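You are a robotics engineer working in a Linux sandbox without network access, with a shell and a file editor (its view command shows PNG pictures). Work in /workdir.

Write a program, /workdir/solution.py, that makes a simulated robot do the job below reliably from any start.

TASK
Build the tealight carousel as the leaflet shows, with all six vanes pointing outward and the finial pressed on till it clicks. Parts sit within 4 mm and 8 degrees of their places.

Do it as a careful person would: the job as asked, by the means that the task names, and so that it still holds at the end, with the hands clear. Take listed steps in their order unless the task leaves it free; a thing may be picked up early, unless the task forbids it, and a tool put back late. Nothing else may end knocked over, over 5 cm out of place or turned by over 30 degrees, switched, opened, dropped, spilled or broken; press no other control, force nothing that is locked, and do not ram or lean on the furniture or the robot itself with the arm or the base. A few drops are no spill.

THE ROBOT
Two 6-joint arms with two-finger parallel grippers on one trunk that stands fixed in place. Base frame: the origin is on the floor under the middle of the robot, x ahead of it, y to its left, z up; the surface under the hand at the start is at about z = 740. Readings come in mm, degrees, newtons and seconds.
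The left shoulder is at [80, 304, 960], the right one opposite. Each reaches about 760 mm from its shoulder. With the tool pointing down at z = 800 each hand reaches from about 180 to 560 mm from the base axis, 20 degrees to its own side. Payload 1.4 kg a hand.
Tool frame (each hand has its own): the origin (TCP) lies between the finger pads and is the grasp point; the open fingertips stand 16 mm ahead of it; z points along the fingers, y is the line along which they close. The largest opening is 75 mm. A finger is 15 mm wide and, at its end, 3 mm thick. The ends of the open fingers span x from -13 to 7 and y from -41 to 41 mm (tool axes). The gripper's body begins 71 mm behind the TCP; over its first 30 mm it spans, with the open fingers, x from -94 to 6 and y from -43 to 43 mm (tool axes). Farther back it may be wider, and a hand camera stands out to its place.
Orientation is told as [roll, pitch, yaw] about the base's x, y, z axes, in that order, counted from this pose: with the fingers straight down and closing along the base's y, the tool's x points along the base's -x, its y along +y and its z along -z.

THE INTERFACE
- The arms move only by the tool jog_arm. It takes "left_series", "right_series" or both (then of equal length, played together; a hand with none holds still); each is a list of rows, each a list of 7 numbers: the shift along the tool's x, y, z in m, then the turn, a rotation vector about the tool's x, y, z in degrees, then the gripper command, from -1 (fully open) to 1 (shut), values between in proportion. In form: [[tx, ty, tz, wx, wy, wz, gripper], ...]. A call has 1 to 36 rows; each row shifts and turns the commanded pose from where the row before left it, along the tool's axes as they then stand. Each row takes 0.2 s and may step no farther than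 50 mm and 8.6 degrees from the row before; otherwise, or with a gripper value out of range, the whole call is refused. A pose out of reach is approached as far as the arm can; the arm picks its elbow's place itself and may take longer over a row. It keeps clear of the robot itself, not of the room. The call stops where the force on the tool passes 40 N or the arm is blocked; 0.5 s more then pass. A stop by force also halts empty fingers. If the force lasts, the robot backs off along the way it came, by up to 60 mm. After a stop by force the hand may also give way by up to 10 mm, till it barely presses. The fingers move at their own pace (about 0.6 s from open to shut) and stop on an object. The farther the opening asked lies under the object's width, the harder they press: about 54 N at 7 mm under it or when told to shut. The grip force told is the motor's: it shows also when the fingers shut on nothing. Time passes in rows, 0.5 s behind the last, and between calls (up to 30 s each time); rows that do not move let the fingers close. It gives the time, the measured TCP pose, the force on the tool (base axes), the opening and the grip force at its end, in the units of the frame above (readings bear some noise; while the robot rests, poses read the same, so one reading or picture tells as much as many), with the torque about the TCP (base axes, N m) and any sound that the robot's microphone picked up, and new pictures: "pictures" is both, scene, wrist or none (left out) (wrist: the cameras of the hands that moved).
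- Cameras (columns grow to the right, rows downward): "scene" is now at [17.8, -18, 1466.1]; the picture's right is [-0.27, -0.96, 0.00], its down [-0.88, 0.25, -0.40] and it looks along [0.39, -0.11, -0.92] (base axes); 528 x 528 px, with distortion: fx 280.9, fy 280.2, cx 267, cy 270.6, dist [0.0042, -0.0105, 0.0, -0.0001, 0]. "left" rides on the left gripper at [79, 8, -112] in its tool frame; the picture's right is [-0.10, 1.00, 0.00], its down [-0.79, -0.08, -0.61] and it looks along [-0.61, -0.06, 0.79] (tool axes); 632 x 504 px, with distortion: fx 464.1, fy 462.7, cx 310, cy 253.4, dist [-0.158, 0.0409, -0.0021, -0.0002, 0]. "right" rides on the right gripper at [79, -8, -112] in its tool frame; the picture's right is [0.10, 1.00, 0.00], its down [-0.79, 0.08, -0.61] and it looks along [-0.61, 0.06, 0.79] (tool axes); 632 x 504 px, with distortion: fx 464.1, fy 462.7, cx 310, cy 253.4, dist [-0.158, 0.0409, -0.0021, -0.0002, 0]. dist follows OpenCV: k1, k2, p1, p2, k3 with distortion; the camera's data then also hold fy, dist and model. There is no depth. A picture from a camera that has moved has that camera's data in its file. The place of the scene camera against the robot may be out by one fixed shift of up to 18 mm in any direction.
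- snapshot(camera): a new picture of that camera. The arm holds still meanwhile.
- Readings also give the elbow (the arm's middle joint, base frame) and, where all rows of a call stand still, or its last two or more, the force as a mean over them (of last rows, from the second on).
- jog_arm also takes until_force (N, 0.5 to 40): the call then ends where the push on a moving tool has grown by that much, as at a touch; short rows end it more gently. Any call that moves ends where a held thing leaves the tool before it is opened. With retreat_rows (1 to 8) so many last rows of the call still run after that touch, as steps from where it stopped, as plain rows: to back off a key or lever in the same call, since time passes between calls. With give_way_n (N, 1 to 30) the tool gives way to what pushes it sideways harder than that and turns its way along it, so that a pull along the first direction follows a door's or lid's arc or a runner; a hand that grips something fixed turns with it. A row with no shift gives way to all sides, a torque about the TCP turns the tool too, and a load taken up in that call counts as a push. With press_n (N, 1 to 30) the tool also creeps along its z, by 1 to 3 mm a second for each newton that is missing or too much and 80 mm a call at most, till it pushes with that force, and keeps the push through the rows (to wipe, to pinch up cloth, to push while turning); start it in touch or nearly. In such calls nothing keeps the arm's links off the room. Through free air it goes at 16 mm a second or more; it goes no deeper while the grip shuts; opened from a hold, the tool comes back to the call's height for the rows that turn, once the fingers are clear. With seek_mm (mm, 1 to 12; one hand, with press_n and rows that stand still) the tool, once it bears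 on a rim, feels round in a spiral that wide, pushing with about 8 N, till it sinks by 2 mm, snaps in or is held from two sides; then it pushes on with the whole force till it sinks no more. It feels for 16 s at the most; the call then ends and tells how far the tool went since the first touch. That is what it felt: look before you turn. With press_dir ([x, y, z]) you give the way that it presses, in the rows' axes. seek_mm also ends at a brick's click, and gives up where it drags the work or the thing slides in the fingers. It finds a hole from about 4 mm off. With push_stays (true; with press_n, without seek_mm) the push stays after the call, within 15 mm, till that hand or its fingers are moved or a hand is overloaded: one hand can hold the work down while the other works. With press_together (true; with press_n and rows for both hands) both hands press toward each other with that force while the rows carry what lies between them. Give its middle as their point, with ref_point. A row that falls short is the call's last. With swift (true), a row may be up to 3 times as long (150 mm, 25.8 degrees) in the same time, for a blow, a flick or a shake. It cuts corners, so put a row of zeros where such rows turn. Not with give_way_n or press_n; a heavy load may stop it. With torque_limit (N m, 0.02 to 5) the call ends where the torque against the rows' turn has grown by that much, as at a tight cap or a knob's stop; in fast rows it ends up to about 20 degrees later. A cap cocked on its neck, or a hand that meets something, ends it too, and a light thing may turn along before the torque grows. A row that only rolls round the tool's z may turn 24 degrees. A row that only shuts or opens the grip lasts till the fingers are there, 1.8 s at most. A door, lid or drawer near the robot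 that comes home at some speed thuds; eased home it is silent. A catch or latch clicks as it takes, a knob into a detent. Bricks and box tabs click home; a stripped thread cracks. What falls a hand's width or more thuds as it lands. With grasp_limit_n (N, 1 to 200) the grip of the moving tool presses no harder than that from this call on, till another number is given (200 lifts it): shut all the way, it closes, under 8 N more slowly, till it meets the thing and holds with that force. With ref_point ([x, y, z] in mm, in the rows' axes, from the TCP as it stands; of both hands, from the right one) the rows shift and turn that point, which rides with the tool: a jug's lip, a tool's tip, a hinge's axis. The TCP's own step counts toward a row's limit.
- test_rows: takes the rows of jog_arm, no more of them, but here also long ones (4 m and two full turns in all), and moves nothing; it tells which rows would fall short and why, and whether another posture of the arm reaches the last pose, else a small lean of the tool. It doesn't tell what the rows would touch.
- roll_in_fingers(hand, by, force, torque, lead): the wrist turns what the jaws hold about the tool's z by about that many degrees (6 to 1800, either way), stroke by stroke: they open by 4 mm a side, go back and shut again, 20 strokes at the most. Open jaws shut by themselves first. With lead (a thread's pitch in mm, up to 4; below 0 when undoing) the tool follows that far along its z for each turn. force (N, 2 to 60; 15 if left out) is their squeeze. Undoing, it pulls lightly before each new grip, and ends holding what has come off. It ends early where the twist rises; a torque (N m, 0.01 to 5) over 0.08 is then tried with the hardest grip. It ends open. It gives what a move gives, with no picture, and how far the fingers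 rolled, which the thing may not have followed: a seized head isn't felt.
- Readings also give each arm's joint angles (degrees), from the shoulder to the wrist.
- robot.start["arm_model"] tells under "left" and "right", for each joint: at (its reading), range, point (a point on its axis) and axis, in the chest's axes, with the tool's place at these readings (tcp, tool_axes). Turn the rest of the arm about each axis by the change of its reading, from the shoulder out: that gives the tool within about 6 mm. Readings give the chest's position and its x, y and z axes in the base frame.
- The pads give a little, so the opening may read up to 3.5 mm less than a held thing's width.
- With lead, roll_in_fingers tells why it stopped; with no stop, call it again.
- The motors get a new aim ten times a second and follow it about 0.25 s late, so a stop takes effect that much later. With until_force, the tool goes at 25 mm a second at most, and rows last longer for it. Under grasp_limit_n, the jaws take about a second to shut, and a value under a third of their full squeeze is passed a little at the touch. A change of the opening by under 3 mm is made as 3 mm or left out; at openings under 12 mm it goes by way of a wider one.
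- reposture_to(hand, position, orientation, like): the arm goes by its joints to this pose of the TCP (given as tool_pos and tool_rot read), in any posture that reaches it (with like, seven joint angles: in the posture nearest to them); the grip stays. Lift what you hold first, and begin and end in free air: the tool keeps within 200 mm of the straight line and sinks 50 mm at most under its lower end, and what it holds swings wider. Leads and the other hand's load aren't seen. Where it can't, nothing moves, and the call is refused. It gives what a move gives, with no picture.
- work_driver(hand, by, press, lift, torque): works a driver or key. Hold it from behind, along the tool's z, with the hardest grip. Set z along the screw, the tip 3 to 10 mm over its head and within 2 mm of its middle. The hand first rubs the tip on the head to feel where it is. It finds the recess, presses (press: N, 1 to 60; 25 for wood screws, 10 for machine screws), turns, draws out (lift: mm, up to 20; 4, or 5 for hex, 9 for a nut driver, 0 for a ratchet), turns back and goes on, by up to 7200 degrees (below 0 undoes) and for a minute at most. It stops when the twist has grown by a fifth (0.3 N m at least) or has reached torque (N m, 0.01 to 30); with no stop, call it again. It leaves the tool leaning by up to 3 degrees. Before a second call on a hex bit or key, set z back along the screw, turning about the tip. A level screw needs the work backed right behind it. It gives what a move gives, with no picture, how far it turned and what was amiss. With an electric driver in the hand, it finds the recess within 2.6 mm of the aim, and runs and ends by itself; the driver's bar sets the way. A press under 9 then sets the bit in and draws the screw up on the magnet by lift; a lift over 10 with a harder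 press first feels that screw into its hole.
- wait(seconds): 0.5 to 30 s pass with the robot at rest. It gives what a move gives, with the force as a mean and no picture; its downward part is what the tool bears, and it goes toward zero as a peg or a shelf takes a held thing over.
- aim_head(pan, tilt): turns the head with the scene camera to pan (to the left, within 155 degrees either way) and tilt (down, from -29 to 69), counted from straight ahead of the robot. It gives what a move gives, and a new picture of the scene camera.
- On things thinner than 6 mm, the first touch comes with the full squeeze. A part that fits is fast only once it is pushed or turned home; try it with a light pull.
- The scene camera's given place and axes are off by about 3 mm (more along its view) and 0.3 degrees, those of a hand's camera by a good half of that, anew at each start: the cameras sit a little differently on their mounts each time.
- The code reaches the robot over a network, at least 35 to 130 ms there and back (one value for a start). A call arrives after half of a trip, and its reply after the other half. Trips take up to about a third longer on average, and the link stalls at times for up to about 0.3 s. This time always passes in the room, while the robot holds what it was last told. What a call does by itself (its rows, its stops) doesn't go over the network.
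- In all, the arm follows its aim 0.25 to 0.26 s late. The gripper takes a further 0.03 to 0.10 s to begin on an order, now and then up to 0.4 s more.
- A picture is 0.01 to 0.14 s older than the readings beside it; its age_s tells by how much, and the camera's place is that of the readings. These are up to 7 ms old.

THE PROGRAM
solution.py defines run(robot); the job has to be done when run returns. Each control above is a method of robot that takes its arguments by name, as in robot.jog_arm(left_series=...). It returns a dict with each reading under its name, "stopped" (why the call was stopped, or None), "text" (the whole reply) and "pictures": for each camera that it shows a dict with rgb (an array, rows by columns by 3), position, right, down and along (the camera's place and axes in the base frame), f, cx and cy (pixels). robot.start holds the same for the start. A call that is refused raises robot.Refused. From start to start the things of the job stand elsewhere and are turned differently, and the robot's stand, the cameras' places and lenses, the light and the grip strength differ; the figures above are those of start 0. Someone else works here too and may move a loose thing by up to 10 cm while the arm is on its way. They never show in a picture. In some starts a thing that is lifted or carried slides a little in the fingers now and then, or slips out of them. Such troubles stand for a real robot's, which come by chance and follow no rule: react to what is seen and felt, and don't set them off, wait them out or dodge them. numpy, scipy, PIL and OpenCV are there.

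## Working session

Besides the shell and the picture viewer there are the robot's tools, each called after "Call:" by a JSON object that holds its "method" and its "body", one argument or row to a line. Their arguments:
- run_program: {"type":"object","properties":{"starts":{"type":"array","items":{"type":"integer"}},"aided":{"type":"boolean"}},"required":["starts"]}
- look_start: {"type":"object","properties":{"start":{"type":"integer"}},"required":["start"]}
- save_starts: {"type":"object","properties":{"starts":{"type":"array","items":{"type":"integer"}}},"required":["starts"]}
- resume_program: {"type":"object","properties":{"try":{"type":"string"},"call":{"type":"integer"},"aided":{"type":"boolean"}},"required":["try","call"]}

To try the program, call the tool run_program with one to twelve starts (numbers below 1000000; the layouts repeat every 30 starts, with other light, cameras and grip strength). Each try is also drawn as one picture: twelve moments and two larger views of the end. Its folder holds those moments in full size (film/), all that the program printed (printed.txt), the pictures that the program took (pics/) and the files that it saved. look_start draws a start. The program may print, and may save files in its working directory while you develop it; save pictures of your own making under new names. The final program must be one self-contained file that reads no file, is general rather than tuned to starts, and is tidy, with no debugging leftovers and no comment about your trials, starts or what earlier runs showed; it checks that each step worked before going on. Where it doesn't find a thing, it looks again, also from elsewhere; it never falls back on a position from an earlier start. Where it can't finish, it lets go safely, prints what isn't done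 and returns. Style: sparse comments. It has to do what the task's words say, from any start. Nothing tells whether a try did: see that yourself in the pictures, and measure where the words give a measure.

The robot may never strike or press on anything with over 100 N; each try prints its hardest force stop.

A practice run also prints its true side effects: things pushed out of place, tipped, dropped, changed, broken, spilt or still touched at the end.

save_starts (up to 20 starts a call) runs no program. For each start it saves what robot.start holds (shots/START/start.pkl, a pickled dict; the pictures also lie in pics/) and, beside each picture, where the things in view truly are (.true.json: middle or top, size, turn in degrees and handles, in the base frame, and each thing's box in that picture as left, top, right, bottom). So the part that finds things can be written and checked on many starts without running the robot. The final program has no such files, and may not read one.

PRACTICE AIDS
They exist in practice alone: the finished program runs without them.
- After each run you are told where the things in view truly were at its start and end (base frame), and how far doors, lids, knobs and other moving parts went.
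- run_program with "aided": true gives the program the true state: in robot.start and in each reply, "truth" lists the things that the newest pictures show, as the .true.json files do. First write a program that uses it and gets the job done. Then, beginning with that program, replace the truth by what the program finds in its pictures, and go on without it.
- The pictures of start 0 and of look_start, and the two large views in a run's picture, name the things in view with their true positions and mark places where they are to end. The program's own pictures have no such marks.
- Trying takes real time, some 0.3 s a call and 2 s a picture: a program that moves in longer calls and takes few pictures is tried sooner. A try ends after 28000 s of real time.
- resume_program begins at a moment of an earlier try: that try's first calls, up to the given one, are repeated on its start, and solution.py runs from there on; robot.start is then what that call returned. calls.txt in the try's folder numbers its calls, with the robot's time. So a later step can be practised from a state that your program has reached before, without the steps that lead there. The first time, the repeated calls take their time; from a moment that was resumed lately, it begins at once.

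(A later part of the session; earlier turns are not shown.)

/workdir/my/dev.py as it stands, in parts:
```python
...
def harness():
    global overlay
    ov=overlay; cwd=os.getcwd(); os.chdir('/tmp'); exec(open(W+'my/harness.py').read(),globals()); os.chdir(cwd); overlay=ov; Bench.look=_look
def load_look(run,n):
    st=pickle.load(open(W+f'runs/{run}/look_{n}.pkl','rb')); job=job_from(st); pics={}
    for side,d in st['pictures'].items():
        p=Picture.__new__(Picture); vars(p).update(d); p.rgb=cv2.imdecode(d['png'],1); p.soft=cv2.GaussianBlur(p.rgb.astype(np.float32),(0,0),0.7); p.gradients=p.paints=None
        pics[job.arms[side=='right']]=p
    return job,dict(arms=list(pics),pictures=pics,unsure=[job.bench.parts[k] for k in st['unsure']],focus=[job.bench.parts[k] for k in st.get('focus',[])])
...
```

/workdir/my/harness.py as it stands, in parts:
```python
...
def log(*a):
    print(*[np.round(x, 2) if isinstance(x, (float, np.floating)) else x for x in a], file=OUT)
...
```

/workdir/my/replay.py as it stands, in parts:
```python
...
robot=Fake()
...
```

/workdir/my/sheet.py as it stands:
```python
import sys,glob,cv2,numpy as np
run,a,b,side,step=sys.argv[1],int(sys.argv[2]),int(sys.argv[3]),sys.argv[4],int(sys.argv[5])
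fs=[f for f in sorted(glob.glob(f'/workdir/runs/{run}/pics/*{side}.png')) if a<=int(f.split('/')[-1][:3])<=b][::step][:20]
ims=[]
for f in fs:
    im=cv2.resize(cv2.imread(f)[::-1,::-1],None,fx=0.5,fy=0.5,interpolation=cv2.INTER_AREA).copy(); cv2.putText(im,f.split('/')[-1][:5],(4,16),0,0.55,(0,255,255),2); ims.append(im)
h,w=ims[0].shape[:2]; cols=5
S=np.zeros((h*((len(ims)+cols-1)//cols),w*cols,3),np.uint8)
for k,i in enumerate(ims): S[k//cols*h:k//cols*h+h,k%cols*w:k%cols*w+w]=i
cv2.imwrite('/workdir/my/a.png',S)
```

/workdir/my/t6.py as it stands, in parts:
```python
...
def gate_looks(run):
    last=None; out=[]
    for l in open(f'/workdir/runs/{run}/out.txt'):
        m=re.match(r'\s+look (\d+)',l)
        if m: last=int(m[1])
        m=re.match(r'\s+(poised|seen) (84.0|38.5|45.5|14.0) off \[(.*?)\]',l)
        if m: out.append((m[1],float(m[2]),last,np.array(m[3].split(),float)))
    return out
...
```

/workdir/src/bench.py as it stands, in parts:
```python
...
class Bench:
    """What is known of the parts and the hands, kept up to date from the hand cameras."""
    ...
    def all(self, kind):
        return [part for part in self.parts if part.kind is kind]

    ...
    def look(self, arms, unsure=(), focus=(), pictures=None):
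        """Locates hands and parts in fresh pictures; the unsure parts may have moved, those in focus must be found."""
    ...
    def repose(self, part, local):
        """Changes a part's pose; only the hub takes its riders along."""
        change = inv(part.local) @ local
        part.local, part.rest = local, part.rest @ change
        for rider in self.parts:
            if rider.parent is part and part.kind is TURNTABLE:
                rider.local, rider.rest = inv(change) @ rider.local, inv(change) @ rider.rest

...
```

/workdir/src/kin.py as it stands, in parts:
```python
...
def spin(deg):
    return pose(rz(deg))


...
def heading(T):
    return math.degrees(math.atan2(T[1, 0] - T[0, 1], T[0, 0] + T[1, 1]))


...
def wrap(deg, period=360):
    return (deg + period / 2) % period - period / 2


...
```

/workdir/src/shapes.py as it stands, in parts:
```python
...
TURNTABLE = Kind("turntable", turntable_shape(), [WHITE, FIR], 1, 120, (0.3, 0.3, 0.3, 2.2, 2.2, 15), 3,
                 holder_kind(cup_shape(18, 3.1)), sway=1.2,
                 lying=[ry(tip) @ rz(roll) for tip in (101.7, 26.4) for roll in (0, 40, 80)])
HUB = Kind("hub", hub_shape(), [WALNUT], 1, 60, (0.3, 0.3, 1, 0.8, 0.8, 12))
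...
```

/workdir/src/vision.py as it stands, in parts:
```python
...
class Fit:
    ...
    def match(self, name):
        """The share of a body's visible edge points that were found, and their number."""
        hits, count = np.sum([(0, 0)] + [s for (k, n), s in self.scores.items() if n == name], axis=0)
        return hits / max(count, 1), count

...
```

View /workdir/my/b.png

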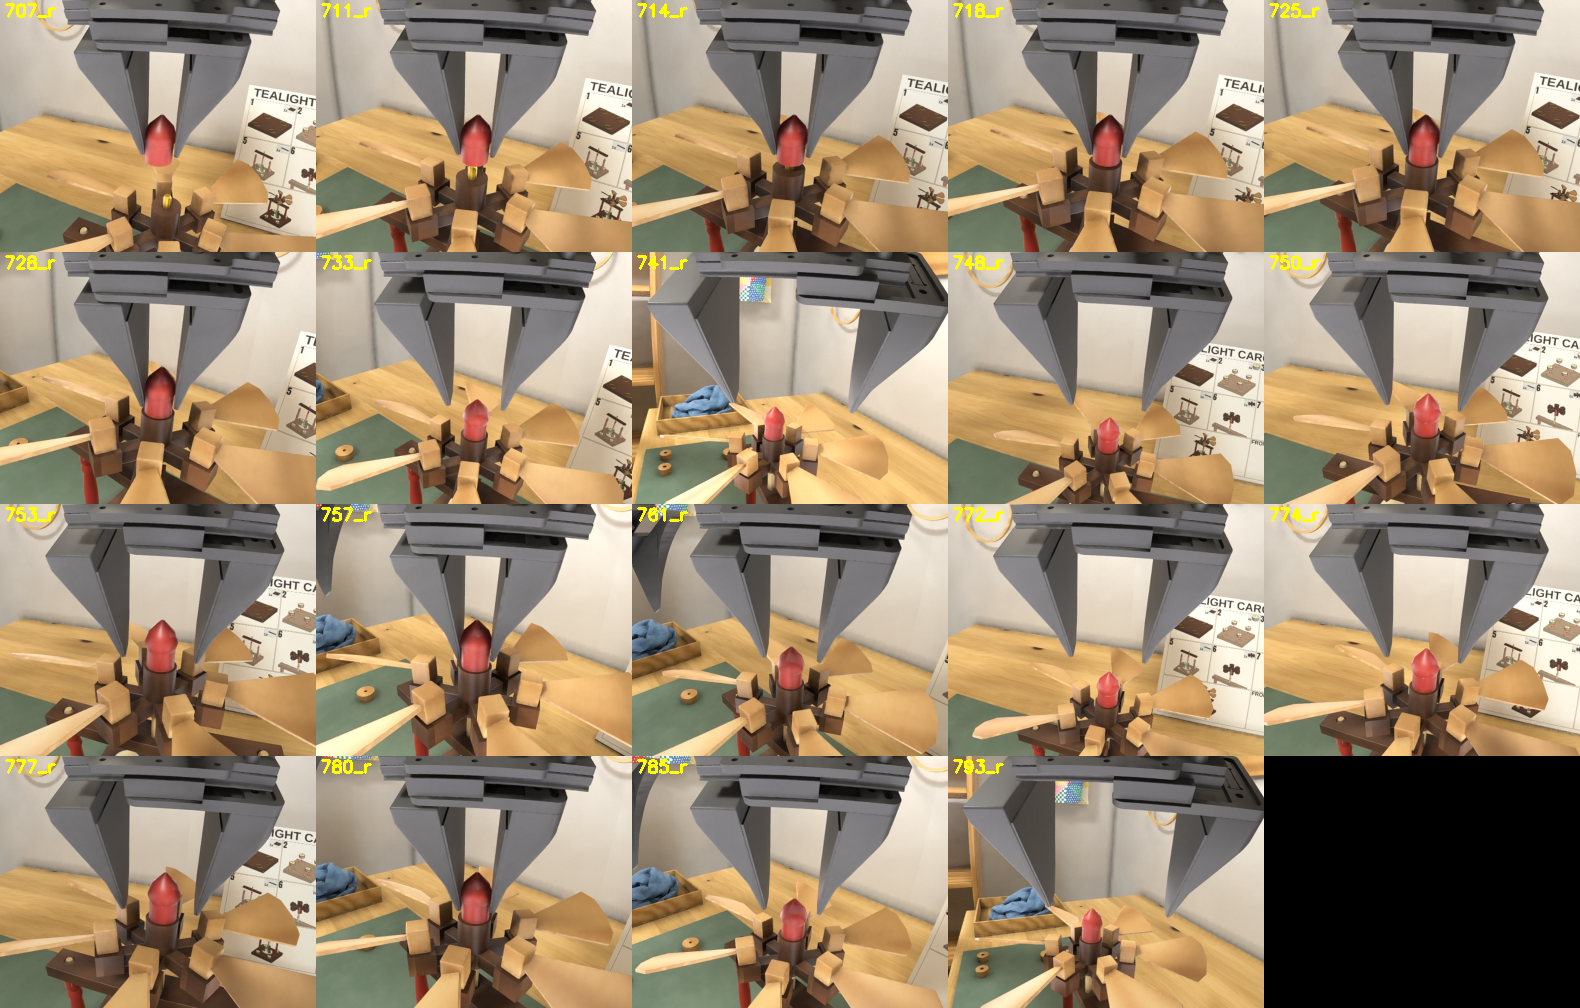

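View /workdir/my/c.png

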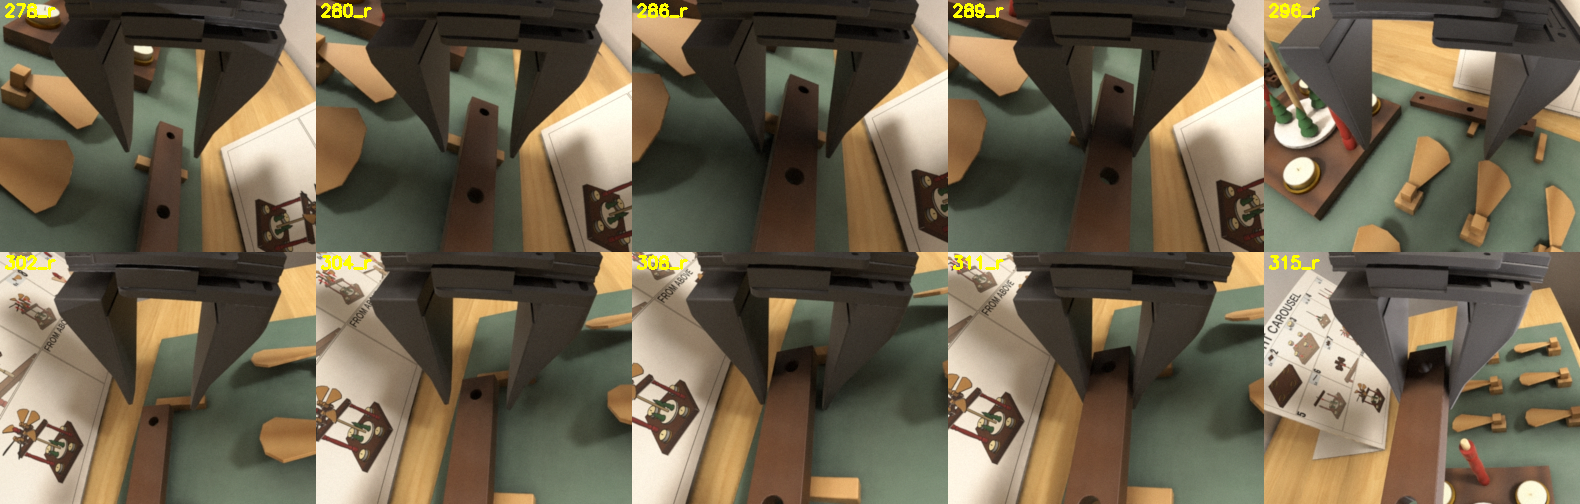

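View /workdir/my/a.png

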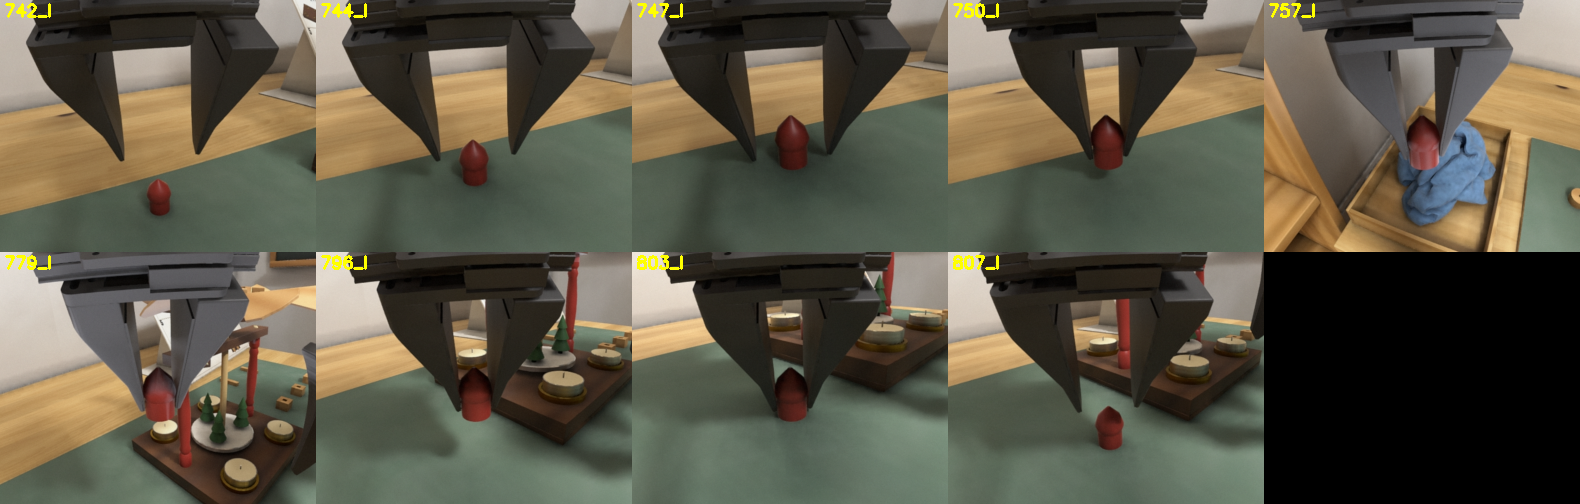

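```bash
cd /workdir && ls my | tr '\n' ' '; echo; grep -l "rp_" my/* 2>/dev/null; ls runs/rp_start312 | head -5; cat my/b.sh; grep -n "facing" src/*.py | cut -c1-220
```

```text
a.png armgap.py b.png b.sh basefail.py basetest.py basetest2.py beams.py boundary.pkl build.sh c.png carry.py colours.py depth.py dev.py drops.py drops2.py equiv.py errs.pkl errs.py errs2.py exp10.py exp11.py exp12.py exp13.py exp5.py exp6.py exp7.py exp8.py exp9.py explore1.py explore2.py explore3.py explore4.py fake.py final.py fitbase.py fitbase2.py fitbase3.py fitcommon.py fitfinger.py fitgap.py fitgap2.py fitgap3.py fitparts.py fitparts2.py full.py gates.py gp.py harness.py heldbias.py heldstat.py jerr.py kin_old.py lasts.py lost.py maperr.py models.py near.py near2.py nominal.py p1.py pairs.npy pairs.py part.sh phantom.py plan.py poses004.pkl probe.py rake.py raw.py reach.py refall.py relook.py replay.py riser.py rod.py rp_312.txt rp_313.txt rp_314.txt rp_315.txt rp_316.txt rp_317.txt rp_318.txt rp_319.txt rp_320.txt rp_321.txt rp_322.txt rp_323.txt s0_zoom.png sheet.py sheet0.png sheet1.png sheet2.png sheet3.png sheet4.png shove.py show.py show_prop.py sim_moved.py sim_plan.py slides.py slip.py stats.py stop.py sub.py t1.py t10.py t2.py t3.py t3s.py t4.py t5.py t6.py t7.py t8.py t9.py tab.py taps.py test_base.py test_find.py tidy1.py trace.py zoom.py 
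my/basefail.py
my/replay.py
my/sheet2.png
my/sheet3.png
look_10.pkl
look_13.pkl
look_15.pkl
look_2.pkl
look_20.pkl
#!/bin/bash
cd /workdir; my/build.sh src/kin.py src/vision.py src/shapes.py src/arm.py src/bench.py src/paths.py src/job.py "$@"
src/bench.py:100:    def facing(self):
src/bench.py:144:        self.axes = spin(self.facing)
src/job.py:612:        return wrap(heading(self.bench.all(TURNTABLE)[0].pose) - self.bench.facing, 120)
src/job.py:802:        turns = bench.facing - heading(base.pose) + np.arange(0, 360, 120)
```

```bash
cd /workdir && python3 my/sheet.py 058_start343 360 795 left 4
```

```text
(no output)
```

View /workdir/my/a.png

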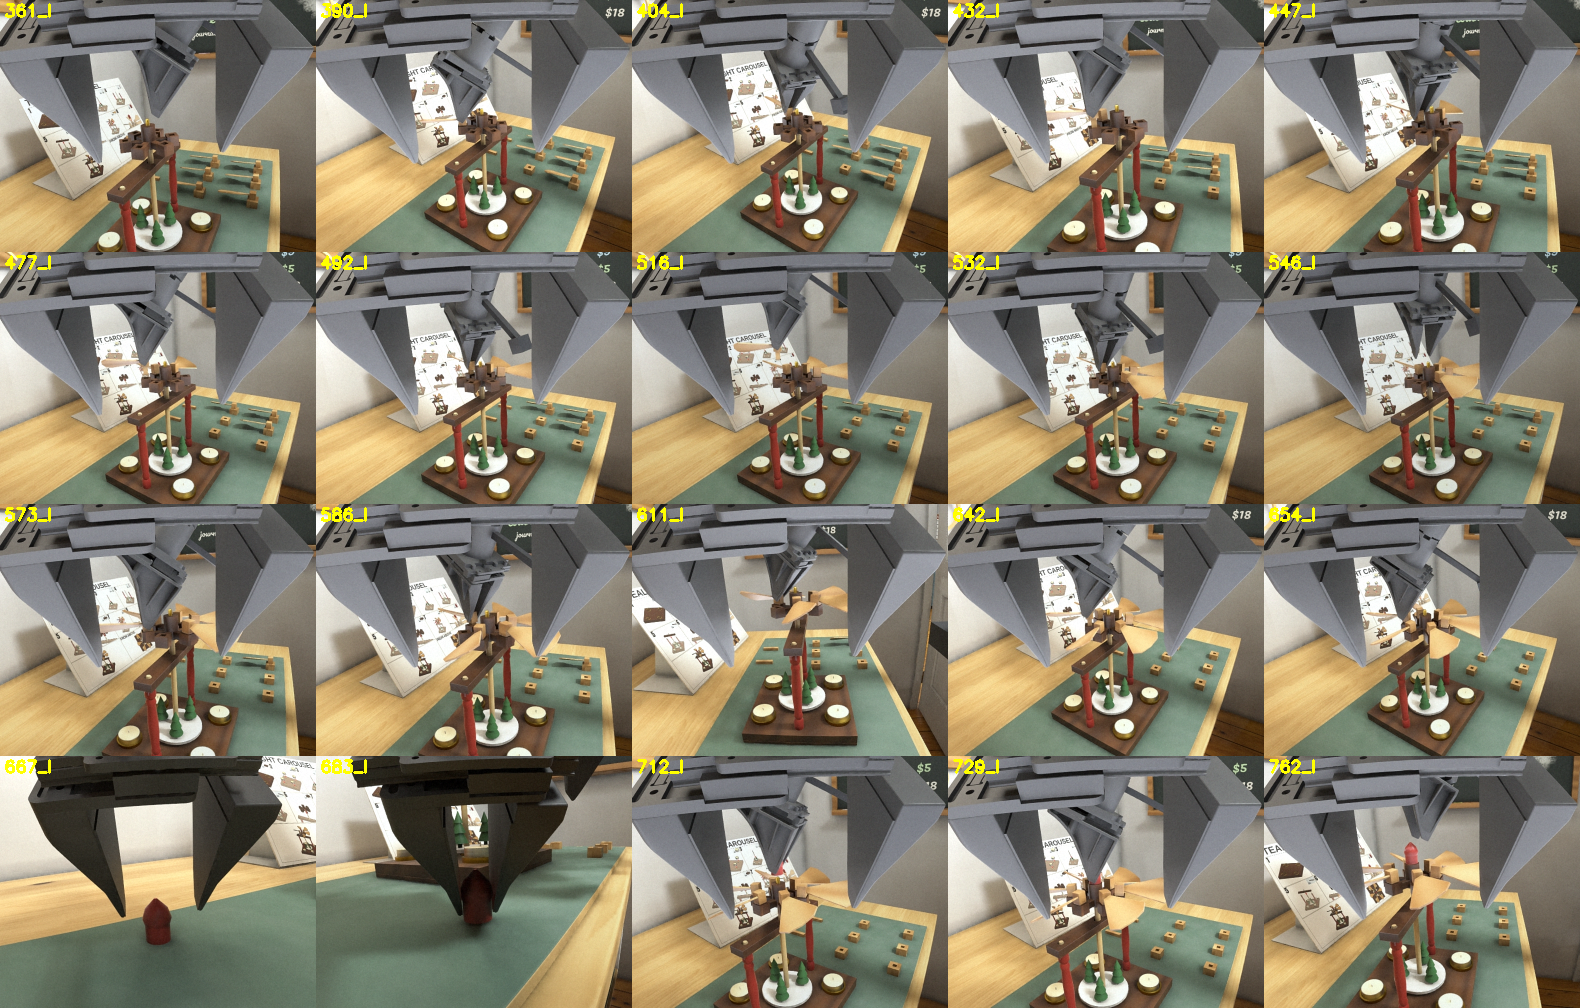

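```bash
cd /workdir && cat my/replay.py; sed -n 95,260p src/bench.py
```

```text
"""forced replay of an unaided try from its saved pictures: replay.py RUN"""
import sys,os,glob,pickle,json
run=sys.argv[1]; S=run.split('start')[-1]; SRC=sys.argv[2] if len(sys.argv)>2 else 'src'
os.makedirs(f'/workdir/runs/rp_start{S}',exist_ok=True); os.chdir(f'/workdir/runs/rp_start{S}')
for f in ['kin','vision','shapes','arm','bench','paths','job']: exec(open(f'/workdir/{SRC}/{f}.py').read())
exec(open('/workdir/my/harness.py').read())
def data(path):
    d=json.load(open(path[:-4]+'.json')); d['rgb']=cv2.imread(path)[:,:,::-1].copy(); return d
start=pickle.load(open(f'/workdir/shots/{S}/start.pkl','rb'))
P=f'/workdir/runs/{run}/pics/'
for side in ('left','right'): start['pictures'][side]=data(P+f'000_{side}.png')
files=[f for f in sorted(glob.glob(P+'*.png'),key=lambda f:int(os.path.basename(f).split('_')[0])) if not os.path.basename(f).startswith('000')]
nominal={s:inv(read_pose(start,s))@Picture(start['pictures'][s]).read for s in ('left','right')}
class Fake:
    Refused=type('Refused',(Exception,),{})
    def __init__(s): s.start,s.n,s.t,s.k=start,0,0,0
robot=Fake()
def setq(arm,q): arm.q=np.array(q); arm.read=arm.chain.fk(arm.q); arm.aim=arm.q.copy()
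Arm.send=lambda self,aims,**k: None
Arm.rest_at=lambda self,aims,goal: setq(self,goal)
def press(self,*a): return True
Arm.press=press
Arm.reach=lambda self,T,*a,**k: setq(self,self.joints_for(T)) or True
_grab=Job.grab
def grab(self,part,arm,grasp): arm.wanted=GRIPS[part.kind].width; return _grab(self,part,arm,grasp)
Job.grab=grab
def fingers(self,opening,**k):
    self.grip=float(np.clip(1-2*opening/WIDE_OPEN,-1,1)); self.opening=opening if opening else self.wanted-1.0
Arm.fingers=fingers
def picture(self):
    f=files[robot.k]; robot.k+=1; robot.n=int(os.path.basename(f).split('_')[0])
    if self.side not in os.path.basename(f): log('DIVERGED',f); raise SystemExit('diverged at '+f)
    p=Picture(data(f)); T=p.read@inv(nominal[self.side])
    d=np.linalg.norm((T-self.read)[:3,3])
    if d>12: log('   JUMP',os.path.basename(f),d)
    setq(self,self.chain.ik(T)); return p
Arm.picture=picture
STOP_AT=os.environ.get('STOP_AT')
job=STATE['job']=Job(robot)
try: job.build()
except KeyboardInterrupt: pass
except Trouble as t: log('FAILED',t); print('FAILED',t)
print(job.undone(),robot.k,len(files))
    @property
    def base(self):
        return self.all(BASE)[0]

    @property
    def facing(self):
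        """The heading of the base's side that points away from the robot."""
        return wrap(heading(self.base.pose), 180)

    def frame_parts(self):
        return [part for part in self.parts if part.seated and part.kind in FRAME]

    def missing(self):
        return [kind for kind in KINDS if len(self.all(kind)) < kind.count]

    def part_from_holder(self, part):
        """Makes a part's holder a thing of its own, which stays where it is."""
        if part.holder:
            part.holder = None
            self.parts.append(Part(part.kind.holder, shift(*part.pose[:3, 3]) @ spin(heading(part.pose))))

    def lose(self, part):
        self.lost_at = part.pose[:3, 3]
        self.parts.remove(part)
        if part.fallen or not part.loose:
            self.dropped.add(part.kind)
        if part.held:
            part.parent.held = None

    def solids(self, but=()):
        parts = [part for part in self.parts if part not in but]
        return [(part.pose, shape) for part in parts for shape in (part.shape, part.holder) if shape]

    def hidden(self, arm, hand, points):
        """Which points are out of sight from one arm's camera with the hand at this pose."""
        other, eye = arm.partner, apply(hand, arm.mount[:3, 3])
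        hands = [(hand, hand_shape(WIDE_OPEN, arm.side)), (other.pose, hand_shape(other.opening, other.side))]
        bodies = self.solids() + hands
        return np.any([shape.hides(apply(inv(T), eye), apply(inv(T), points)) for T, shape in bodies], axis=0)

    def headroom(self, points):
        """The gap to the bench and the robot's trunk; beside the parts counts as cluttered, behind them as walled."""
        x, y, _ = np.moveaxis(apply(inv(self.axes), points), -1, 0)
        low, high = self.extent
        aside = np.maximum(low[1] - y, y - high[1])
        above = points[..., 2] - self.height
        return np.min([above, np.maximum(70 - aside, above - 120), high[0] + 65 - x, trunk_gap(points) - 6], axis=0)

    def measure_area(self):
        self.axes = spin(self.facing)
        points = np.vstack([apply(inv(self.axes) @ part.pose, part.kind.sparse) for part in self.parts])
        self.extent = points.min(0), points.max(0)

    def regauge(self, arm):
        """Notes where a hand has found itself, then shifts and turns the map to suit all such readings."""
        self.sightings.append((arm.read, arm.pose))
        read, seen = np.array(self.sightings).transpose(1, 0, 2, 3)
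        a, b = ((T[:, :3, 3] - T[:, :3, 3].mean(0)) @ [1, 1j, 0] for T in (read, seen))
        turns = np.radians([heading(r @ inv(s)) for r, s in self.sightings])
        R = rz(np.angle(np.sum(a * b.conj() + 130 ** 2 * np.exp(1j * turns)), deg=True))
        G = pose(R, read[:, :3, 3].mean(0) - R @ seen[:, :3, 3].mean(0))
        self.sightings = [(r, G @ s) for r, s in self.sightings]
        self.height += G[2, 3]
        for part in self.parts:
            part.local, part.rest = G @ part.local, G @ part.rest
        for other in self.arms:
            if other.seen_at is not None:
                other.settle(G @ other.pose)

    def model(self, pictures, spreads, astray=()):
        fit = Fit()
        for arm in self.arms:
            doubt = (7, 7, 7, 2.5, 2.5, 2.5) if arm in astray else arm.doubt()
            fit.add(arm, arm.pose, spread=doubt if arm in pictures else None)
            fit.block(arm, hand_shape(arm.opening, arm.side), 1.0 if arm in pictures else 6.0)
        for arm, picture in pictures.items():
            fit.view(picture, arm, arm.mount)
        for part in sorted(self.parts, key=lambda part: part.depth):
            spread = spreads.get(part, part.play)
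            fit.add(part, part.pose, part.shape, spread, part.parent, part.rest)
            if part.held:
                fit.ties.pop()
                x, _, z = -part.parent.pose[2, :3]
                pinch = pose(ry(math.degrees(math.atan2(x, z))), (0, 0, 8))
                slide = DEPTH_DOUBT * (len(pictures) > 1) * unit(apply(inv(pinch), part.parent.mount[:3, 3]))
                fit.tie(part.parent, part, inv(part.rest) @ pinch, spread, pinch, slide)
            if part.holder:
                fit.block(part, part.holder, -0.1)
        for beam in (part for part in self.all(BEAM) if part.seated):
            for rod in (part for part in self.all(POST) + self.all(TURNTABLE) if part.seated):
                hole = inv(beam.pose) @ rod.pose @ shift(z=BEAM_HEIGHT)
                hole[:3, 3] = 0, POST_SPAN * round(hole[1, 3] / POST_SPAN), 0
                fit.tie(rod, beam, hole, (0.5, 0.5, 1, 90, 90, 90), shift(z=BEAM_HEIGHT))
        return fit

    def look(self, arms, unsure=(), focus=(), pictures=None):
        """Locates hands and parts in fresh pictures; the unsure parts may have moved, those in focus must be found."""
        pictures = pictures or {arm: arm.picture() for arm in arms}
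        wanted = [part for part in self.parts if part.held or part in focus or part in unsure]
        fits = [self.locate(pictures, unsure)]
        amiss = [part for part in wanted if self.missed(fits[0], part, 0.72)]
        astray = self.astray(fits[0])
        if amiss or astray:
            unsure = [*unsure, *amiss, *self.frame_parts()]
            fits.append(self.locate(pictures, unsure, astray))
            if len(pictures) > 1:
                fits.append(self.locate(pictures, unsure, astray, late=[arm for arm in pictures if arm.held]))
            fits.append(self.relocate(max(fits, key=Fit.merit), pictures, unsure))
        merits = [fit.merit() for fit in fits]
        merits[0] += 5 + 0.02 * abs(merits[0])
        fit = fits[np.argmax(merits)]
        least = 0.6 if len(pictures) > 1 else 0.72
        for arm in self.arms:
            if arm.held and (self.missed(fit, arm.held, least) or arm in self.astray(fit, 0.5)):
                fit = self.guess(fit, pictures, arm.held, unsure)
        self.absorb(fit)
        capped = self.all(POST) if any(beam.seated for beam in self.all(BEAM)) else []
        for part in sorted(wanted, key=lambda part: -part.depth):
            if not part.held and part not in capped and self.missed(fit, part, 0.6):
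                fit = self.absorb(self.guess(fit, pictures, part))
        return fit

    def relocate(self, fit, pictures, unsure):
        """Starts afresh from where a fit has left the hands that are still astray, as long as that helps."""
        errors = {arm: (arm.offsets, arm.error) for arm in pictures}
        while self.astray(fit, 0.75):
            for arm in pictures:
                arm.settle(fit.poses[arm])
            other = self.locate(pictures, unsure, self.astray(fit, 0.75))
            if other.merit() < fit.merit() + 10:
                break
            fit = other
        for arm, error in errors.items():
            arm.offsets, arm.error = error
        return fit

    def guess(self, fit, pictures, part, unsure=()):
        """Tries other poses for a part that a fit has missed, and returns the best fit."""
        best = part.local
        for local in part.guesses():
            self.repose(part, local)
            other = self.locate(pictures, [part, *unsure])
            gain, noise = other.merit() - fit.merit(), 8 + 0.03 * abs(fit.merit())
            clearer = other.merit(part) > fit.merit(part) + 6 + 0.05 * fit.match(part)[1]
            if other.match(part)[0] > 0.45 and gain > (-noise if clearer else noise):
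                fit, best = other, local
        self.repose(part, best)
        return fit

    def repose(self, part, local):
        """Changes a part's pose; only the hub takes its riders along."""
        change = inv(part.local) @ local
        part.local, part.rest = local, part.rest @ change
        for rider in self.parts:
            if rider.parent is part and part.kind is TURNTABLE:
                rider.local, rider.rest = inv(change) @ rider.local, inv(change) @ rider.rest

    def locate(self, pictures, unsure, astray=(), late=()):
        """Fits the hands to the steady parts, then the other parts; the late hands are placed by their load first."""
        fit = self.model(pictures, {part: part.leeway for part in unsure}, astray)
        frame = self.frame_parts()
        groups = [[part for part in self.parts if part.wobbly]] if any(part in frame for part in unsure) else []
        groups += [[part] for part in self.parts if part.held or (part in unsure and part not in frame)]
        standing = [part for part in self.parts if not part.held]
        known = [part for part in standing if not any(part in group for group in groups)]
        fit.muted = [(view, part) for view in fit.views if view[1] in late for part in standing]
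```

```bash
cd /workdir && sed -n 1,94p src/bench.py; sed -n 260,325p src/bench.py
```

```text
DEPTH_DOUBT = 1.5  # mm by which a hand's own camera misjudges how far away its load is


class Part:
    """A part on the bench, in a hand or in its seat: its pose is kept against whatever carries it."""

    def __init__(self, kind, T, fallen=False):
        self.kind, self.shape = kind, kind.shape
        self.holder = kind.holder.shape if kind.holder and not fallen else None
        self.attach(None, T, fallen)

    def attach(self, parent, local, fallen=False):
        self.parent, self.home, self.fallen = parent, local[:3, 3], fallen
        self.local = self.rest = local

    @property
    def pose(self):
        return self.local if self.parent is None else self.parent.pose @ self.local

    @property
    def seated(self):
        return isinstance(self.parent, Part)

    @property
    def held(self):
        return isinstance(self.parent, Arm)

    @property
    def loose(self):
        return self.parent is None and self.kind.slack is not None

    @property
    def depth(self):
        return 1 + self.parent.depth if self.seated else 0

    @property
    def wobbly(self):
        """Whether the part stands in the frame, which leans as a whole at the least touch."""
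        return self.seated and self.kind is not TEALIGHT

    @property
    def askew(self):
        """Whether a seated part sits high or aslant."""
        return self.local[2, 3] - self.home[2] > 2.3 or tilt(self.local) > 6.5

    @property
    def leeway(self):
        """How far a touched part may have got from its place, in mm and degrees; in a hand, z is plumb."""
        if self.held:
            return 0.5, 0.6, 4, 1.8, 6, 3.5
        if self.fallen:
            return 8, 8, 8, 7, 7, 10
        return self.kind.slack if self.seated else (7, 7, 0.6, 1.5, 1.5, 10)

    @property
    def play(self):
        """How far it may be from its place otherwise."""
        if self.held:
            return 0.2, 0.15, 0.5, 0.4, 0.9, 0.4
        if self.seated:
            return np.maximum(0.2 * np.array(self.kind.slack), 0.25)
        return (1.5,) * 6 if self.fallen else (1.5, 1.5, 0.4, self.kind.sway, self.kind.sway, 1.5)

    def guesses(self):
        """Other poses, against its carrier, that the part may have taken."""
        if self.held:
            slid = [shift(*-drop * self.parent.pose[2, :3]) @ self.local for drop in (7, 14, 21)]
            return slid + [pose(ry(angle)) @ self.local for angle in (-12, 12, -24, 24)]
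        if self.seated and self.kind in (TURNTABLE, HUB):
            angles = range(20, 181 if self.kind is HUB else 61, 20)
            return [self.local @ spin(way * angle) for angle in angles for way in (1, -1)]
        return [self.local @ shift(z=height) for height in (5, 10)] if self.seated else []

    def moved(self, local, aside):
        """Takes a measured pose, and expects it next time as far as the part is free to move; a hand's own camera,
        without a view from aside, can't tell how far away its load is."""
        free = self.held | (np.array(self.leeway) >= 2)
        if aside or not self.held or np.abs(twist(inv(self.rest) @ local) * [1, 1, 1, 60, 60, 60]).max() > 2:
            self.rest = nudged(self.rest, free * twist(inv(self.rest) @ local))
        self.local = local


class Bench:
    """What is known of the parts and the hands, kept up to date from the hand cameras."""

    def __init__(self, arms):
        self.arms = arms
        self.parts, self.sightings = [], []
        self.height, self.lost_at, self.dropped = 745.0, None, set()
        self.axes, self.extent = np.eye(4), np.array([(0, -900, 0), (900, 900, 0)])

    def all(self, kind):
        return [part for part in self.parts if part.kind is kind]

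        fit.muted = [(view, part) for view in fit.views if view[1] in late for part in standing]
        for view in fit.views:
            if view[1].doubt()[3] > 0.25 or view[1] in astray:
                fit.search(known, [view])
        for group in groups:
            fit.solve((3, 2.5), known).search(group)
            known = known + group
        if fit.muted:
            fit.solve()
            fit.muted = []
            fit.search(standing, [view for view in fit.views if view[1] in late])
        return fit.solve()

    def absorb(self, fit):
        sighted = [arm for arm in self.arms if self.sighted(fit, arm)]
        for arm in self.arms:
            if arm in sighted or (arm.partner in sighted and arm.held and self.found(fit, arm.held)):
                arm.settle(fit.poses[arm])
                arm.seen_at = arm.q
        found = [part for part in self.parts if self.found(fit, part) and (sighted or part.held)]
        for part in self.parts:
            if part in found or (part in self.frame_parts() and any(other.wobbly for other in found)):
                local = fit.poses[part] if part.parent is None else inv(fit.poses[part.parent]) @ fit.poses[part]
                aside = [hits for (k, name), (hits, _) in fit.scores.items()
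                         if name is part and fit.views[k][1] is not part.parent]
                part.moved(local, sum(aside) > 10)
        return fit

    @staticmethod
    def sighting(fit, arm):
        """The share of the standing parts' edges that an arm's camera has found, and their number."""
        scores = [score for (k, part), score in fit.scores.items() if fit.views[k][1] is arm and not part.held]
        hits, count = np.sum([(0, 0)] + scores, axis=0)
        return hits / max(count, 1), count

    def astray(self, fit, least=0.65):
        """The arms whose pictures disagree with the map."""
        sightings = {arm: self.sighting(fit, arm) for _, arm, _ in fit.views}
        return [arm for arm, (share, count) in sightings.items() if share < least and count > 30]

    def sighted(self, fit, arm):
        share, count = self.sighting(fit, arm)
        return share > 0.55 and share * count > 35

    @staticmethod
    def found(fit, part):
        share, count = fit.match(part)
        return share > 0.55 and count > 12 and fit.firmness(part) > 0.22

    @staticmethod
    def missed(fit, part, least=0.4):
        share, count = fit.match(part)
        return count > 20 and (share < least or fit.firmness(part) < 0.4 * least)

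    def discover(self, arm, picture, kinds=KINDS, near=None):
        """Adds the missing parts that a picture shows, anywhere or near a place."""
        for kind in kinds:
            missing = self.missing()
            if kind not in missing or MISTAKEN_FOR.get(kind) in missing or (kind is not BASE and not self.parts):
                continue
            fallen = kind in self.dropped
            parts = [Part(kind, T, fallen) for rest in (kind.rests if fallen else kind.rests[:1])
                     for T in self.propose(arm, picture, kind.count, *rest) if self.vacant(kind, T)]
            if fallen:
                parts.sort(key=lambda part: -self.trial(arm, picture, part).merit(part))
            for part in parts:
```

Call:
{"method": "save_starts", "body": {
  "starts": [343,342]
}}

```text
shots/343: start.pkl, pics/000_scene.true.json, pics/000_right.true.json, pics/000_left.true.json
shots/342: start.pkl, pics/000_scene.true.json, pics/000_right.true.json, pics/000_left.true.json
```

```bash
cd /workdir && python3 - <<'E'
s=open('my/replay.py').read()
s=s.replace("STOP_AT=os.environ","""_look2=Bench.look
def look2(self,*a,**k):
    fit=_look2(self,*a,**k)
    t=[p for p in self.all(TURNTABLE) if p.seated]; h=[p for p in self.all(HUB) if p.seated]
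    if t: log('      TT',robot.n,round(heading(t[0].pose),1),'%.2f/%d'%fit.match(t[0]),'hub',h and round(heading(h[0].pose),1))
    return fit
Bench.look=look2
STOP_AT=os.environ""")
open('my/replay2.py','w').write(s)
E
(time timeout 560 python3 my/replay2.py 058_start343) 2>&1 | tail -8; grep -E "TT|VERIFY|STEP|AGAIN|DIVERGED|TROUBLE" runs/rp_start343/out.txt | cut -c1-110 | tail -130
```

```text
TROUBLE 77 the tealight is not where it was
diverged at /workdir/runs/058_start343/pics/082_left.png

real	0m43.507s
user	1m8.717s
sys	0m0.807s
STEP tealight 14 cpu 20
STEP tealight 62 cpu 58
 TROUBLE the tealight is not where it was [77 t=0]
DIVERGED /workdir/runs/058_start343/pics/082_left.png
```

```bash
cd /workdir && grep -l VERIFY runs/0*/out.txt | tail -14 | while read f; do d=$(dirname $f); echo $d $(ls $d | grep -c look_) $(grep VERIFY $f | head -2 | cut -c1-70 | tr '\n' '|'); done; sed -n 60,80p my/harness.py | cut -c1-250; cat my/relook.py | cut -c1-200; sed -n 183,190p src/shapes.py; grep -n "^TURNTABLE\|^HUB" -A2 src/shapes.py; grep -n "def merit" -A14 src/vision.py; grep -n "def viewpoint" -A45 src/paths.py
```

```text
runs/046_start123 199 VERIFY [0.64 0.63 0. ] 0.03 -0.77 [] [] beam [ 460. -205.] -90.0 hub|
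runs/046_start57 174 VERIFY [0.38 0.72 0. ] 0.02 -0.57 [] [] beam [ 460. -206.] -90.0 hub|
runs/046_start79 211 VERIFY [ 0.43 -0.05 0. ] 0.24 -2.2 [] [] beam [470. -43.] -89.0 hub|
runs/046_start94 196 VERIFY [-0.31 -0.14 0. ] 0.12 -0.15 [] [] beam [ 465. -127.] -89.0 |
runs/050_start130 198 VERIFY [0.6 0.28 0. ] 0.27 -1.34 [] [] beam [ 461. -205.] -90.0 hub|
runs/050_start184 200 VERIFY [-0.17 0.38 0. ] 0.14 -0.14 [] [] beam [ 465. -127.] -89.0 |
runs/050_start189 194 VERIFY [ 0.42 -0.44 -0. ] -0.25 -1.35 [] [] beam [ 517. -187.] -90.0|
runs/050_start192 213 VERIFY [ 0.16 0.42 -0. ] -0.53 -0.76 [] [] beam [ 462. -165.] -91.0|
runs/050_start193 219 VERIFY [-0.09 -0.4 0. ] 0.37 -0.47 [] [] beam [ 514. -204.] -90.0 |
runs/050_start197 188 VERIFY [0.46 0.78 0. ] -0.11 0.91 [] [] beam [ 460. -205.] -90.0 hub|
runs/050_start198 179 VERIFY [ 0.52 -0.61 -0. ] -0.03 -1.63 [] [] beam [ 460. -204.] -90.0|
runs/050_start199 236 VERIFY [ 0.05 -0.38 0. ] 0.65 -0.67 [] [] beam [471. -43.] -89.0 hu|
runs/050_start200 214 VERIFY [ 0.46 -0.02 -0. ] -0.13 -1.31 [] [] beam [ 411. -176.] -90.0|
runs/051_start140 60 VERIFY [ 0.76 0.27 -0. ] -0.56 -0.93 [] [] beam [ 412. -176.] -90.0|
_look = Bench.look
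def traced_look(self, arms, unsure=(), focus=(), pictures=None, **k):
    job = STATE['job']; t0 = time.process_time()
    pictures = pictures or {arm: arm.picture() for arm in arms}
    before = {a: a.pose for a in arms}; held = {a.held: a.held.local for a in self.arms if a.held}
    st = state_of(job); st['unsure'] = [self.parts.index(p) for p in unsure]
    st['focus'] = [self.parts.index(p) for p in focus]
    st['pictures'] = {a.side: {**{k: v for k, v in vars(p).items() if k not in ('soft', 'gradients', 'paints', 'rgb')}, 'png': cv2.imencode('.png', p.rgb)[1]} for a, p in pictures.items()}
    n = job.robot.n
    if STATE.get('keep', True): pickle.dump(st, open(f'look_{n}.pkl', 'wb'))
    fit = _look(self, arms, unsure, focus, pictures, **k)
    text = ''
    for i, (_, a, _) in enumerate(fit.views):
        h, c = np.sum([(0, 0)] + [s for (j, p), s in fit.scores.items() if j == i and not p.held], axis=0)
        d = deg6(twist(inv(before[a]) @ a.pose)); text += f' {a.side[0]} {h}/{c} d={np.linalg.norm(d[:3]):.1f}mm,{np.linalg.norm(d[3:]):.1f}°'
    for p, l in held.items(): text += f' held {fit.match(p)[0]:.2f}/{fit.match(p)[1]} {deg6(twist(l @ inv(p.local))).round(1)}'
    bad = [f'{p.kind.name}{self.parts.index(p)}:{fit.match(p)[0]:.2f}/{fit.match(p)[1]}' for p in self.parts if fit.match(p)[1] > 25 and fit.match(p)[0] < 0.6]
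    log(f'  look {n}{text}', *bad, f'{time.process_time() - t0:.1f}s')
    return fit
Bench.look = traced_look
Arm.note = lambda self, *a: log('     ', *a)
exec(open('/workdir/my/dev.py').read()); harness()
run=sys.argv[1]
for n in sys.argv[2:]:
    job,k=load_look(run,int(n)); b=job.bench; before={a:a.pose for a in job.arms}; t0=time.time(); fit=b.look(**k)
    print(n,*[f'{a.side[0]} {b.sighting(fit,a)[0]:.2f}/{b.sighting(fit,a)[1]} {deg6(twist(inv(before[a])@a.pose)).round(1)}' for a in k['arms']],*[f'{p.kind.name} {fit.match(p)[0]:.2f}/{fit.match(p)[1
BEAM = Kind("beam", beam_shape(), [WALNUT], 1, 180, (6, 6, 1, 0.6, 2, 3), 10, holder_kind(risers_shape()),
            lying=[ry(30), ry(60), ry(90)])
POST = Kind("post", post_shape(), [RED], 2, 0, (0.5, 0.5, 1, 2.2, 2.2, 1), 3, holder_kind(cup_shape(14, 4.2)), sway=1.0,
            lying=[ry(90)])
TEALIGHT = Kind("tealight", tealight_shape(), [WHITE], 4, 0, (1, 1, 1.8, 1.8, 1.8, 1))
VANE = Kind("vane", vane_shape(), [BEECH], 6, 360, (0.5, 0.5, 1.8, 2, 4, 3), 18, holder_kind(stand_shape()), droop=2.6,
            sway=0.8)
FINIAL = Kind("finial", finial_shape(), [RED], 1, 0, (0.4, 0.4, 1.8, 1.5, 1.5, 1), lying=[ry(85.5)])
6:HUB_HEIGHT, SOCKET_RADIUS, SOCKET_TOP = 36.0, 36.0, 16.0
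7-
8-
--
179:TURNTABLE = Kind("turntable", turntable_shape(), [WHITE, FIR], 1, 120, (0.3, 0.3, 0.3, 2.2, 2.2, 15), 3,
180-                 holder_kind(cup_shape(18, 3.1)), sway=1.2,
181-                 lying=[ry(tip) @ rz(roll) for tip in (101.7, 26.4) for roll in (0, 40, 80)])
182:HUB = Kind("hub", hub_shape(), [WALNUT], 1, 60, (0.3, 0.3, 1, 0.8, 0.8, 12))
183-BEAM = Kind("beam", beam_shape(), [WALNUT], 1, 180, (6, 6, 1, 0.6, 2, 3), 10, holder_kind(risers_shape()),
184-            lying=[ry(30), ry(60), ry(90)])
401:    def merit(self, name=None):
402-        return sum(hits - 0.3 * count for (_, n), (hits, count) in self.scores.items() if name in (None, n))
403-
404-    def firmness(self, name):
405-        """The share of found edge points among those that pin a body down, in its worst direction."""
406-        grounds = [g for (k, n), g in self.grounds.items() if n == name]
407-        hits, every = np.sum([np.array([np.eye(3)] * 2)] + grounds, axis=0)
408-        return np.linalg.eigvals(np.linalg.solve(every, hits)).real.min()
409-
410-
411-def adjoint(T):
412-    R, (x, y, z) = T[:3, :3], T[:3, 3]
413-    return np.block([[R, np.array([[0, -z, y], [z, 0, -x], [-y, x, 0]]) @ R], [np.zeros((3, 3)), R]])
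83:    def viewpoint(self, points, beside=None, distances=(220, 270, 340, 420), best_dip=28):
84-        """A posture from which the camera sees the points and the base, from another side than an eye beside it."""
85-        arm, focus = self.arm, points.mean(0)
86-        poses, costs = [], []
87-        for bearing, dip in itertools.product(range(-180, 180, 10), (12, 20, 28, 36, 46, 58)):
88-            sight = rz(bearing) @ ry(dip) @ [1, 0, 0]
89-            apart = 1 if beside is None else np.linalg.norm(np.cross(sight, unit(focus - beside)))
90-            for distance, above in itertools.product(distances, (-5, 4, 14)):
91-                hand = pointing(bearing, 52 - dip + above)
92-                hand[:3, 3] = focus - distance * sight - apply(hand, arm.mount[:3, 3])
93-                poses.append(hand)
94-                costs.append(distance / 10 + 70 * (1 - apart) + abs(dip - best_dip) * best_dip / 112)
95-        poses = np.array(poses)
96-        q, cameras = arm.joints_for(poses), poses @ arm.mount
97-        costs = np.array(costs) - 0.4 * np.minimum(arm.chain.margin(q), 15) + 0.05 * np.abs(q[:, 5])
98-        for wanted, weight in (points, 80), (apply(self.bench.base.pose, BASE.sparse[::20]), 20):
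99-            x, y, z = np.moveaxis((wanted - cameras[:, None, :3, 3]) @ cameras[:, :3, :3], -1, 0)
100-            costs += weight * np.mean((np.abs(x) > 0.66 * z) | (np.abs(y + 0.1 * z) > 0.44 * z), axis=1)
101-        order = [k for k in np.argsort(costs) if arm.chain.margin(q[k]) > 4][:240]
102-        best, least = None, np.inf
103-        for k in np.array(order, int)[(self.gaps(q[order], WIDE_OPEN) > TRAVEL_GAPS + 5).all(1)] if order else []:
104-            if costs[k] < least:
105-                cost = costs[k] + 60 * np.mean(self.bench.hidden(arm, poses[k], points))
106-                if cost < least:
107-                    best, least = q[k], cost
108-        return best
```

```bash
cd /workdir && sed -n 1,400p my/dev.py | grep -n -A12 "def load_look" | cut -c1-220; cat > my/tt.py <<'E'
exec(open('/workdir/my/dev.py').read()); harness()
import re
for run in sys.argv[1:]:
    txt=open(f'/workdir/runs/{run}/out.txt').read()
    ns=[int(x) for x in re.findall(r'look (\d+)',txt[txt.index('STEP vanes'):])]
    print(run)
    for n in ns[8::9]+ns[-4:]:
        row=[]
        for err in (0,20,40,60):
            job,k=load_look(run,n); b=job.bench; t=b.all(TURNTABLE)[0]; h0=heading(t.pose)
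            b.repose(t,t.local@spin(err)); fit=b.look(**k)
            row.append('%4.0f %.2f/%3d'%(wrap(heading(t.pose)-h0,120),*fit.match(t)))
        print(n,''.join(a.side[0] for a in k['arms']).ljust(2),'U' if t in k['unsure'] else ' ',' | '.join(row),flush=True)
E
(timeout 400 python3 my/tt.py 050_start193 > my/tt1.txt 2>&1 & timeout 400 python3 my/tt.py 050_start189 > my/tt2.txt 2>&1; wait); cat my/tt1.txt my/tt2.txt
```

```text
90:def load_look(run,n):
91-    st=pickle.load(open(W+f'runs/{run}/look_{n}.pkl','rb')); job=job_from(st); pics={}
92-    for side,d in st['pictures'].items():
93-        p=Picture.__new__(Picture); vars(p).update(d); p.rgb=cv2.imdecode(d['png'],1); p.soft=cv2.GaussianBlur(p.rgb.astype(np.float32),(0,0),0.7); p.gradients=p.paints=None
94-        pics[job.arms[side=='right']]=p
95-    return job,dict(arms=list(pics),pictures=pics,unsure=[job.bench.parts[k] for k in st['unsure']],focus=[job.bench.parts[k] for k in st.get('focus',[])])
96-def around(fit,view,pt,half):
97-    uv=view[0].project(apply(inv(fit.camera(view)),np.array([pt])))[0][0]; return (uv[0]-half,uv[1]-half,uv[0]+half,uv[1]+half)
050_start193
399 rl U   -0 0.83/301 |   16 0.67/308 |   45 0.65/298 |   58 0.65/303
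427 rl U    0 0.78/305 |   17 0.65/312 |   -0 0.82/314 |   -0 0.82/313
456 r       0 0.00/  0 |   20 0.00/  0 |   40 0.00/  0 |  -60 0.00/  0
485 rl U    0 0.87/316 |   10 0.68/315 |   37 0.64/321 |   46 0.66/310
516 rl U   -0 0.87/312 |    7 0.68/316 |   36 0.61/319 |   55 0.64/318
545 r      -1 0.89/ 27 |   19 0.43/ 28 |   39 0.85/ 27 |   60 0.58/ 31
573 rl     -0 0.84/308 |   19 0.63/307 |   41 0.57/300 |   60 0.61/303
603 rl U    0 0.88/311 |    0 0.87/314 |   45 0.64/303 |  -45 0.65/312
633 rl U   -0 0.92/380 |   24 0.67/374 |   43 0.67/365 |  -52 0.68/372
659 l       0 0.00/  0 |   20 0.00/  0 |   40 0.00/  0 |   60 0.00/  0
693 rl     -0 0.86/275 |   14 0.64/272 |   41 0.64/265 |   59 0.59/271
050_start189
353 rl U   -0 0.85/297 |  -14 0.64/297 |   -1 0.81/295 |   -1 0.84/297
379 rl      0 0.84/300 |   20 0.62/295 |   42 0.60/295 |  -59 0.59/304
411 rl U    0 0.82/292 |   17 0.61/299 |   45 0.60/286 |  -55 0.61/293
441 rl U    0 0.85/320 |   26 0.62/319 |   45 0.67/313 |  -57 0.63/328
469 r      -0 0.96/397 |   19 0.72/398 |   39 0.67/401 |   56 0.66/393
501 rl U   -0 0.83/308 |   18 0.65/299 |   41 0.61/300 |   52 0.60/291
533 rl U    0 0.90/324 |   18 0.65/324 |   41 0.66/312 |  -53 0.66/327
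560 r       0 0.00/  0 |   20 0.00/  0 |   40 0.00/  0 |  -60 0.00/  0
591 l       0 0.00/  0 |   20 0.00/  0 |   40 0.00/  0 |  -60 0.00/  0
623 r       0 0.00/  0 |   20 0.00/  0 |   40 0.00/  0 |   60 0.00/  0
```

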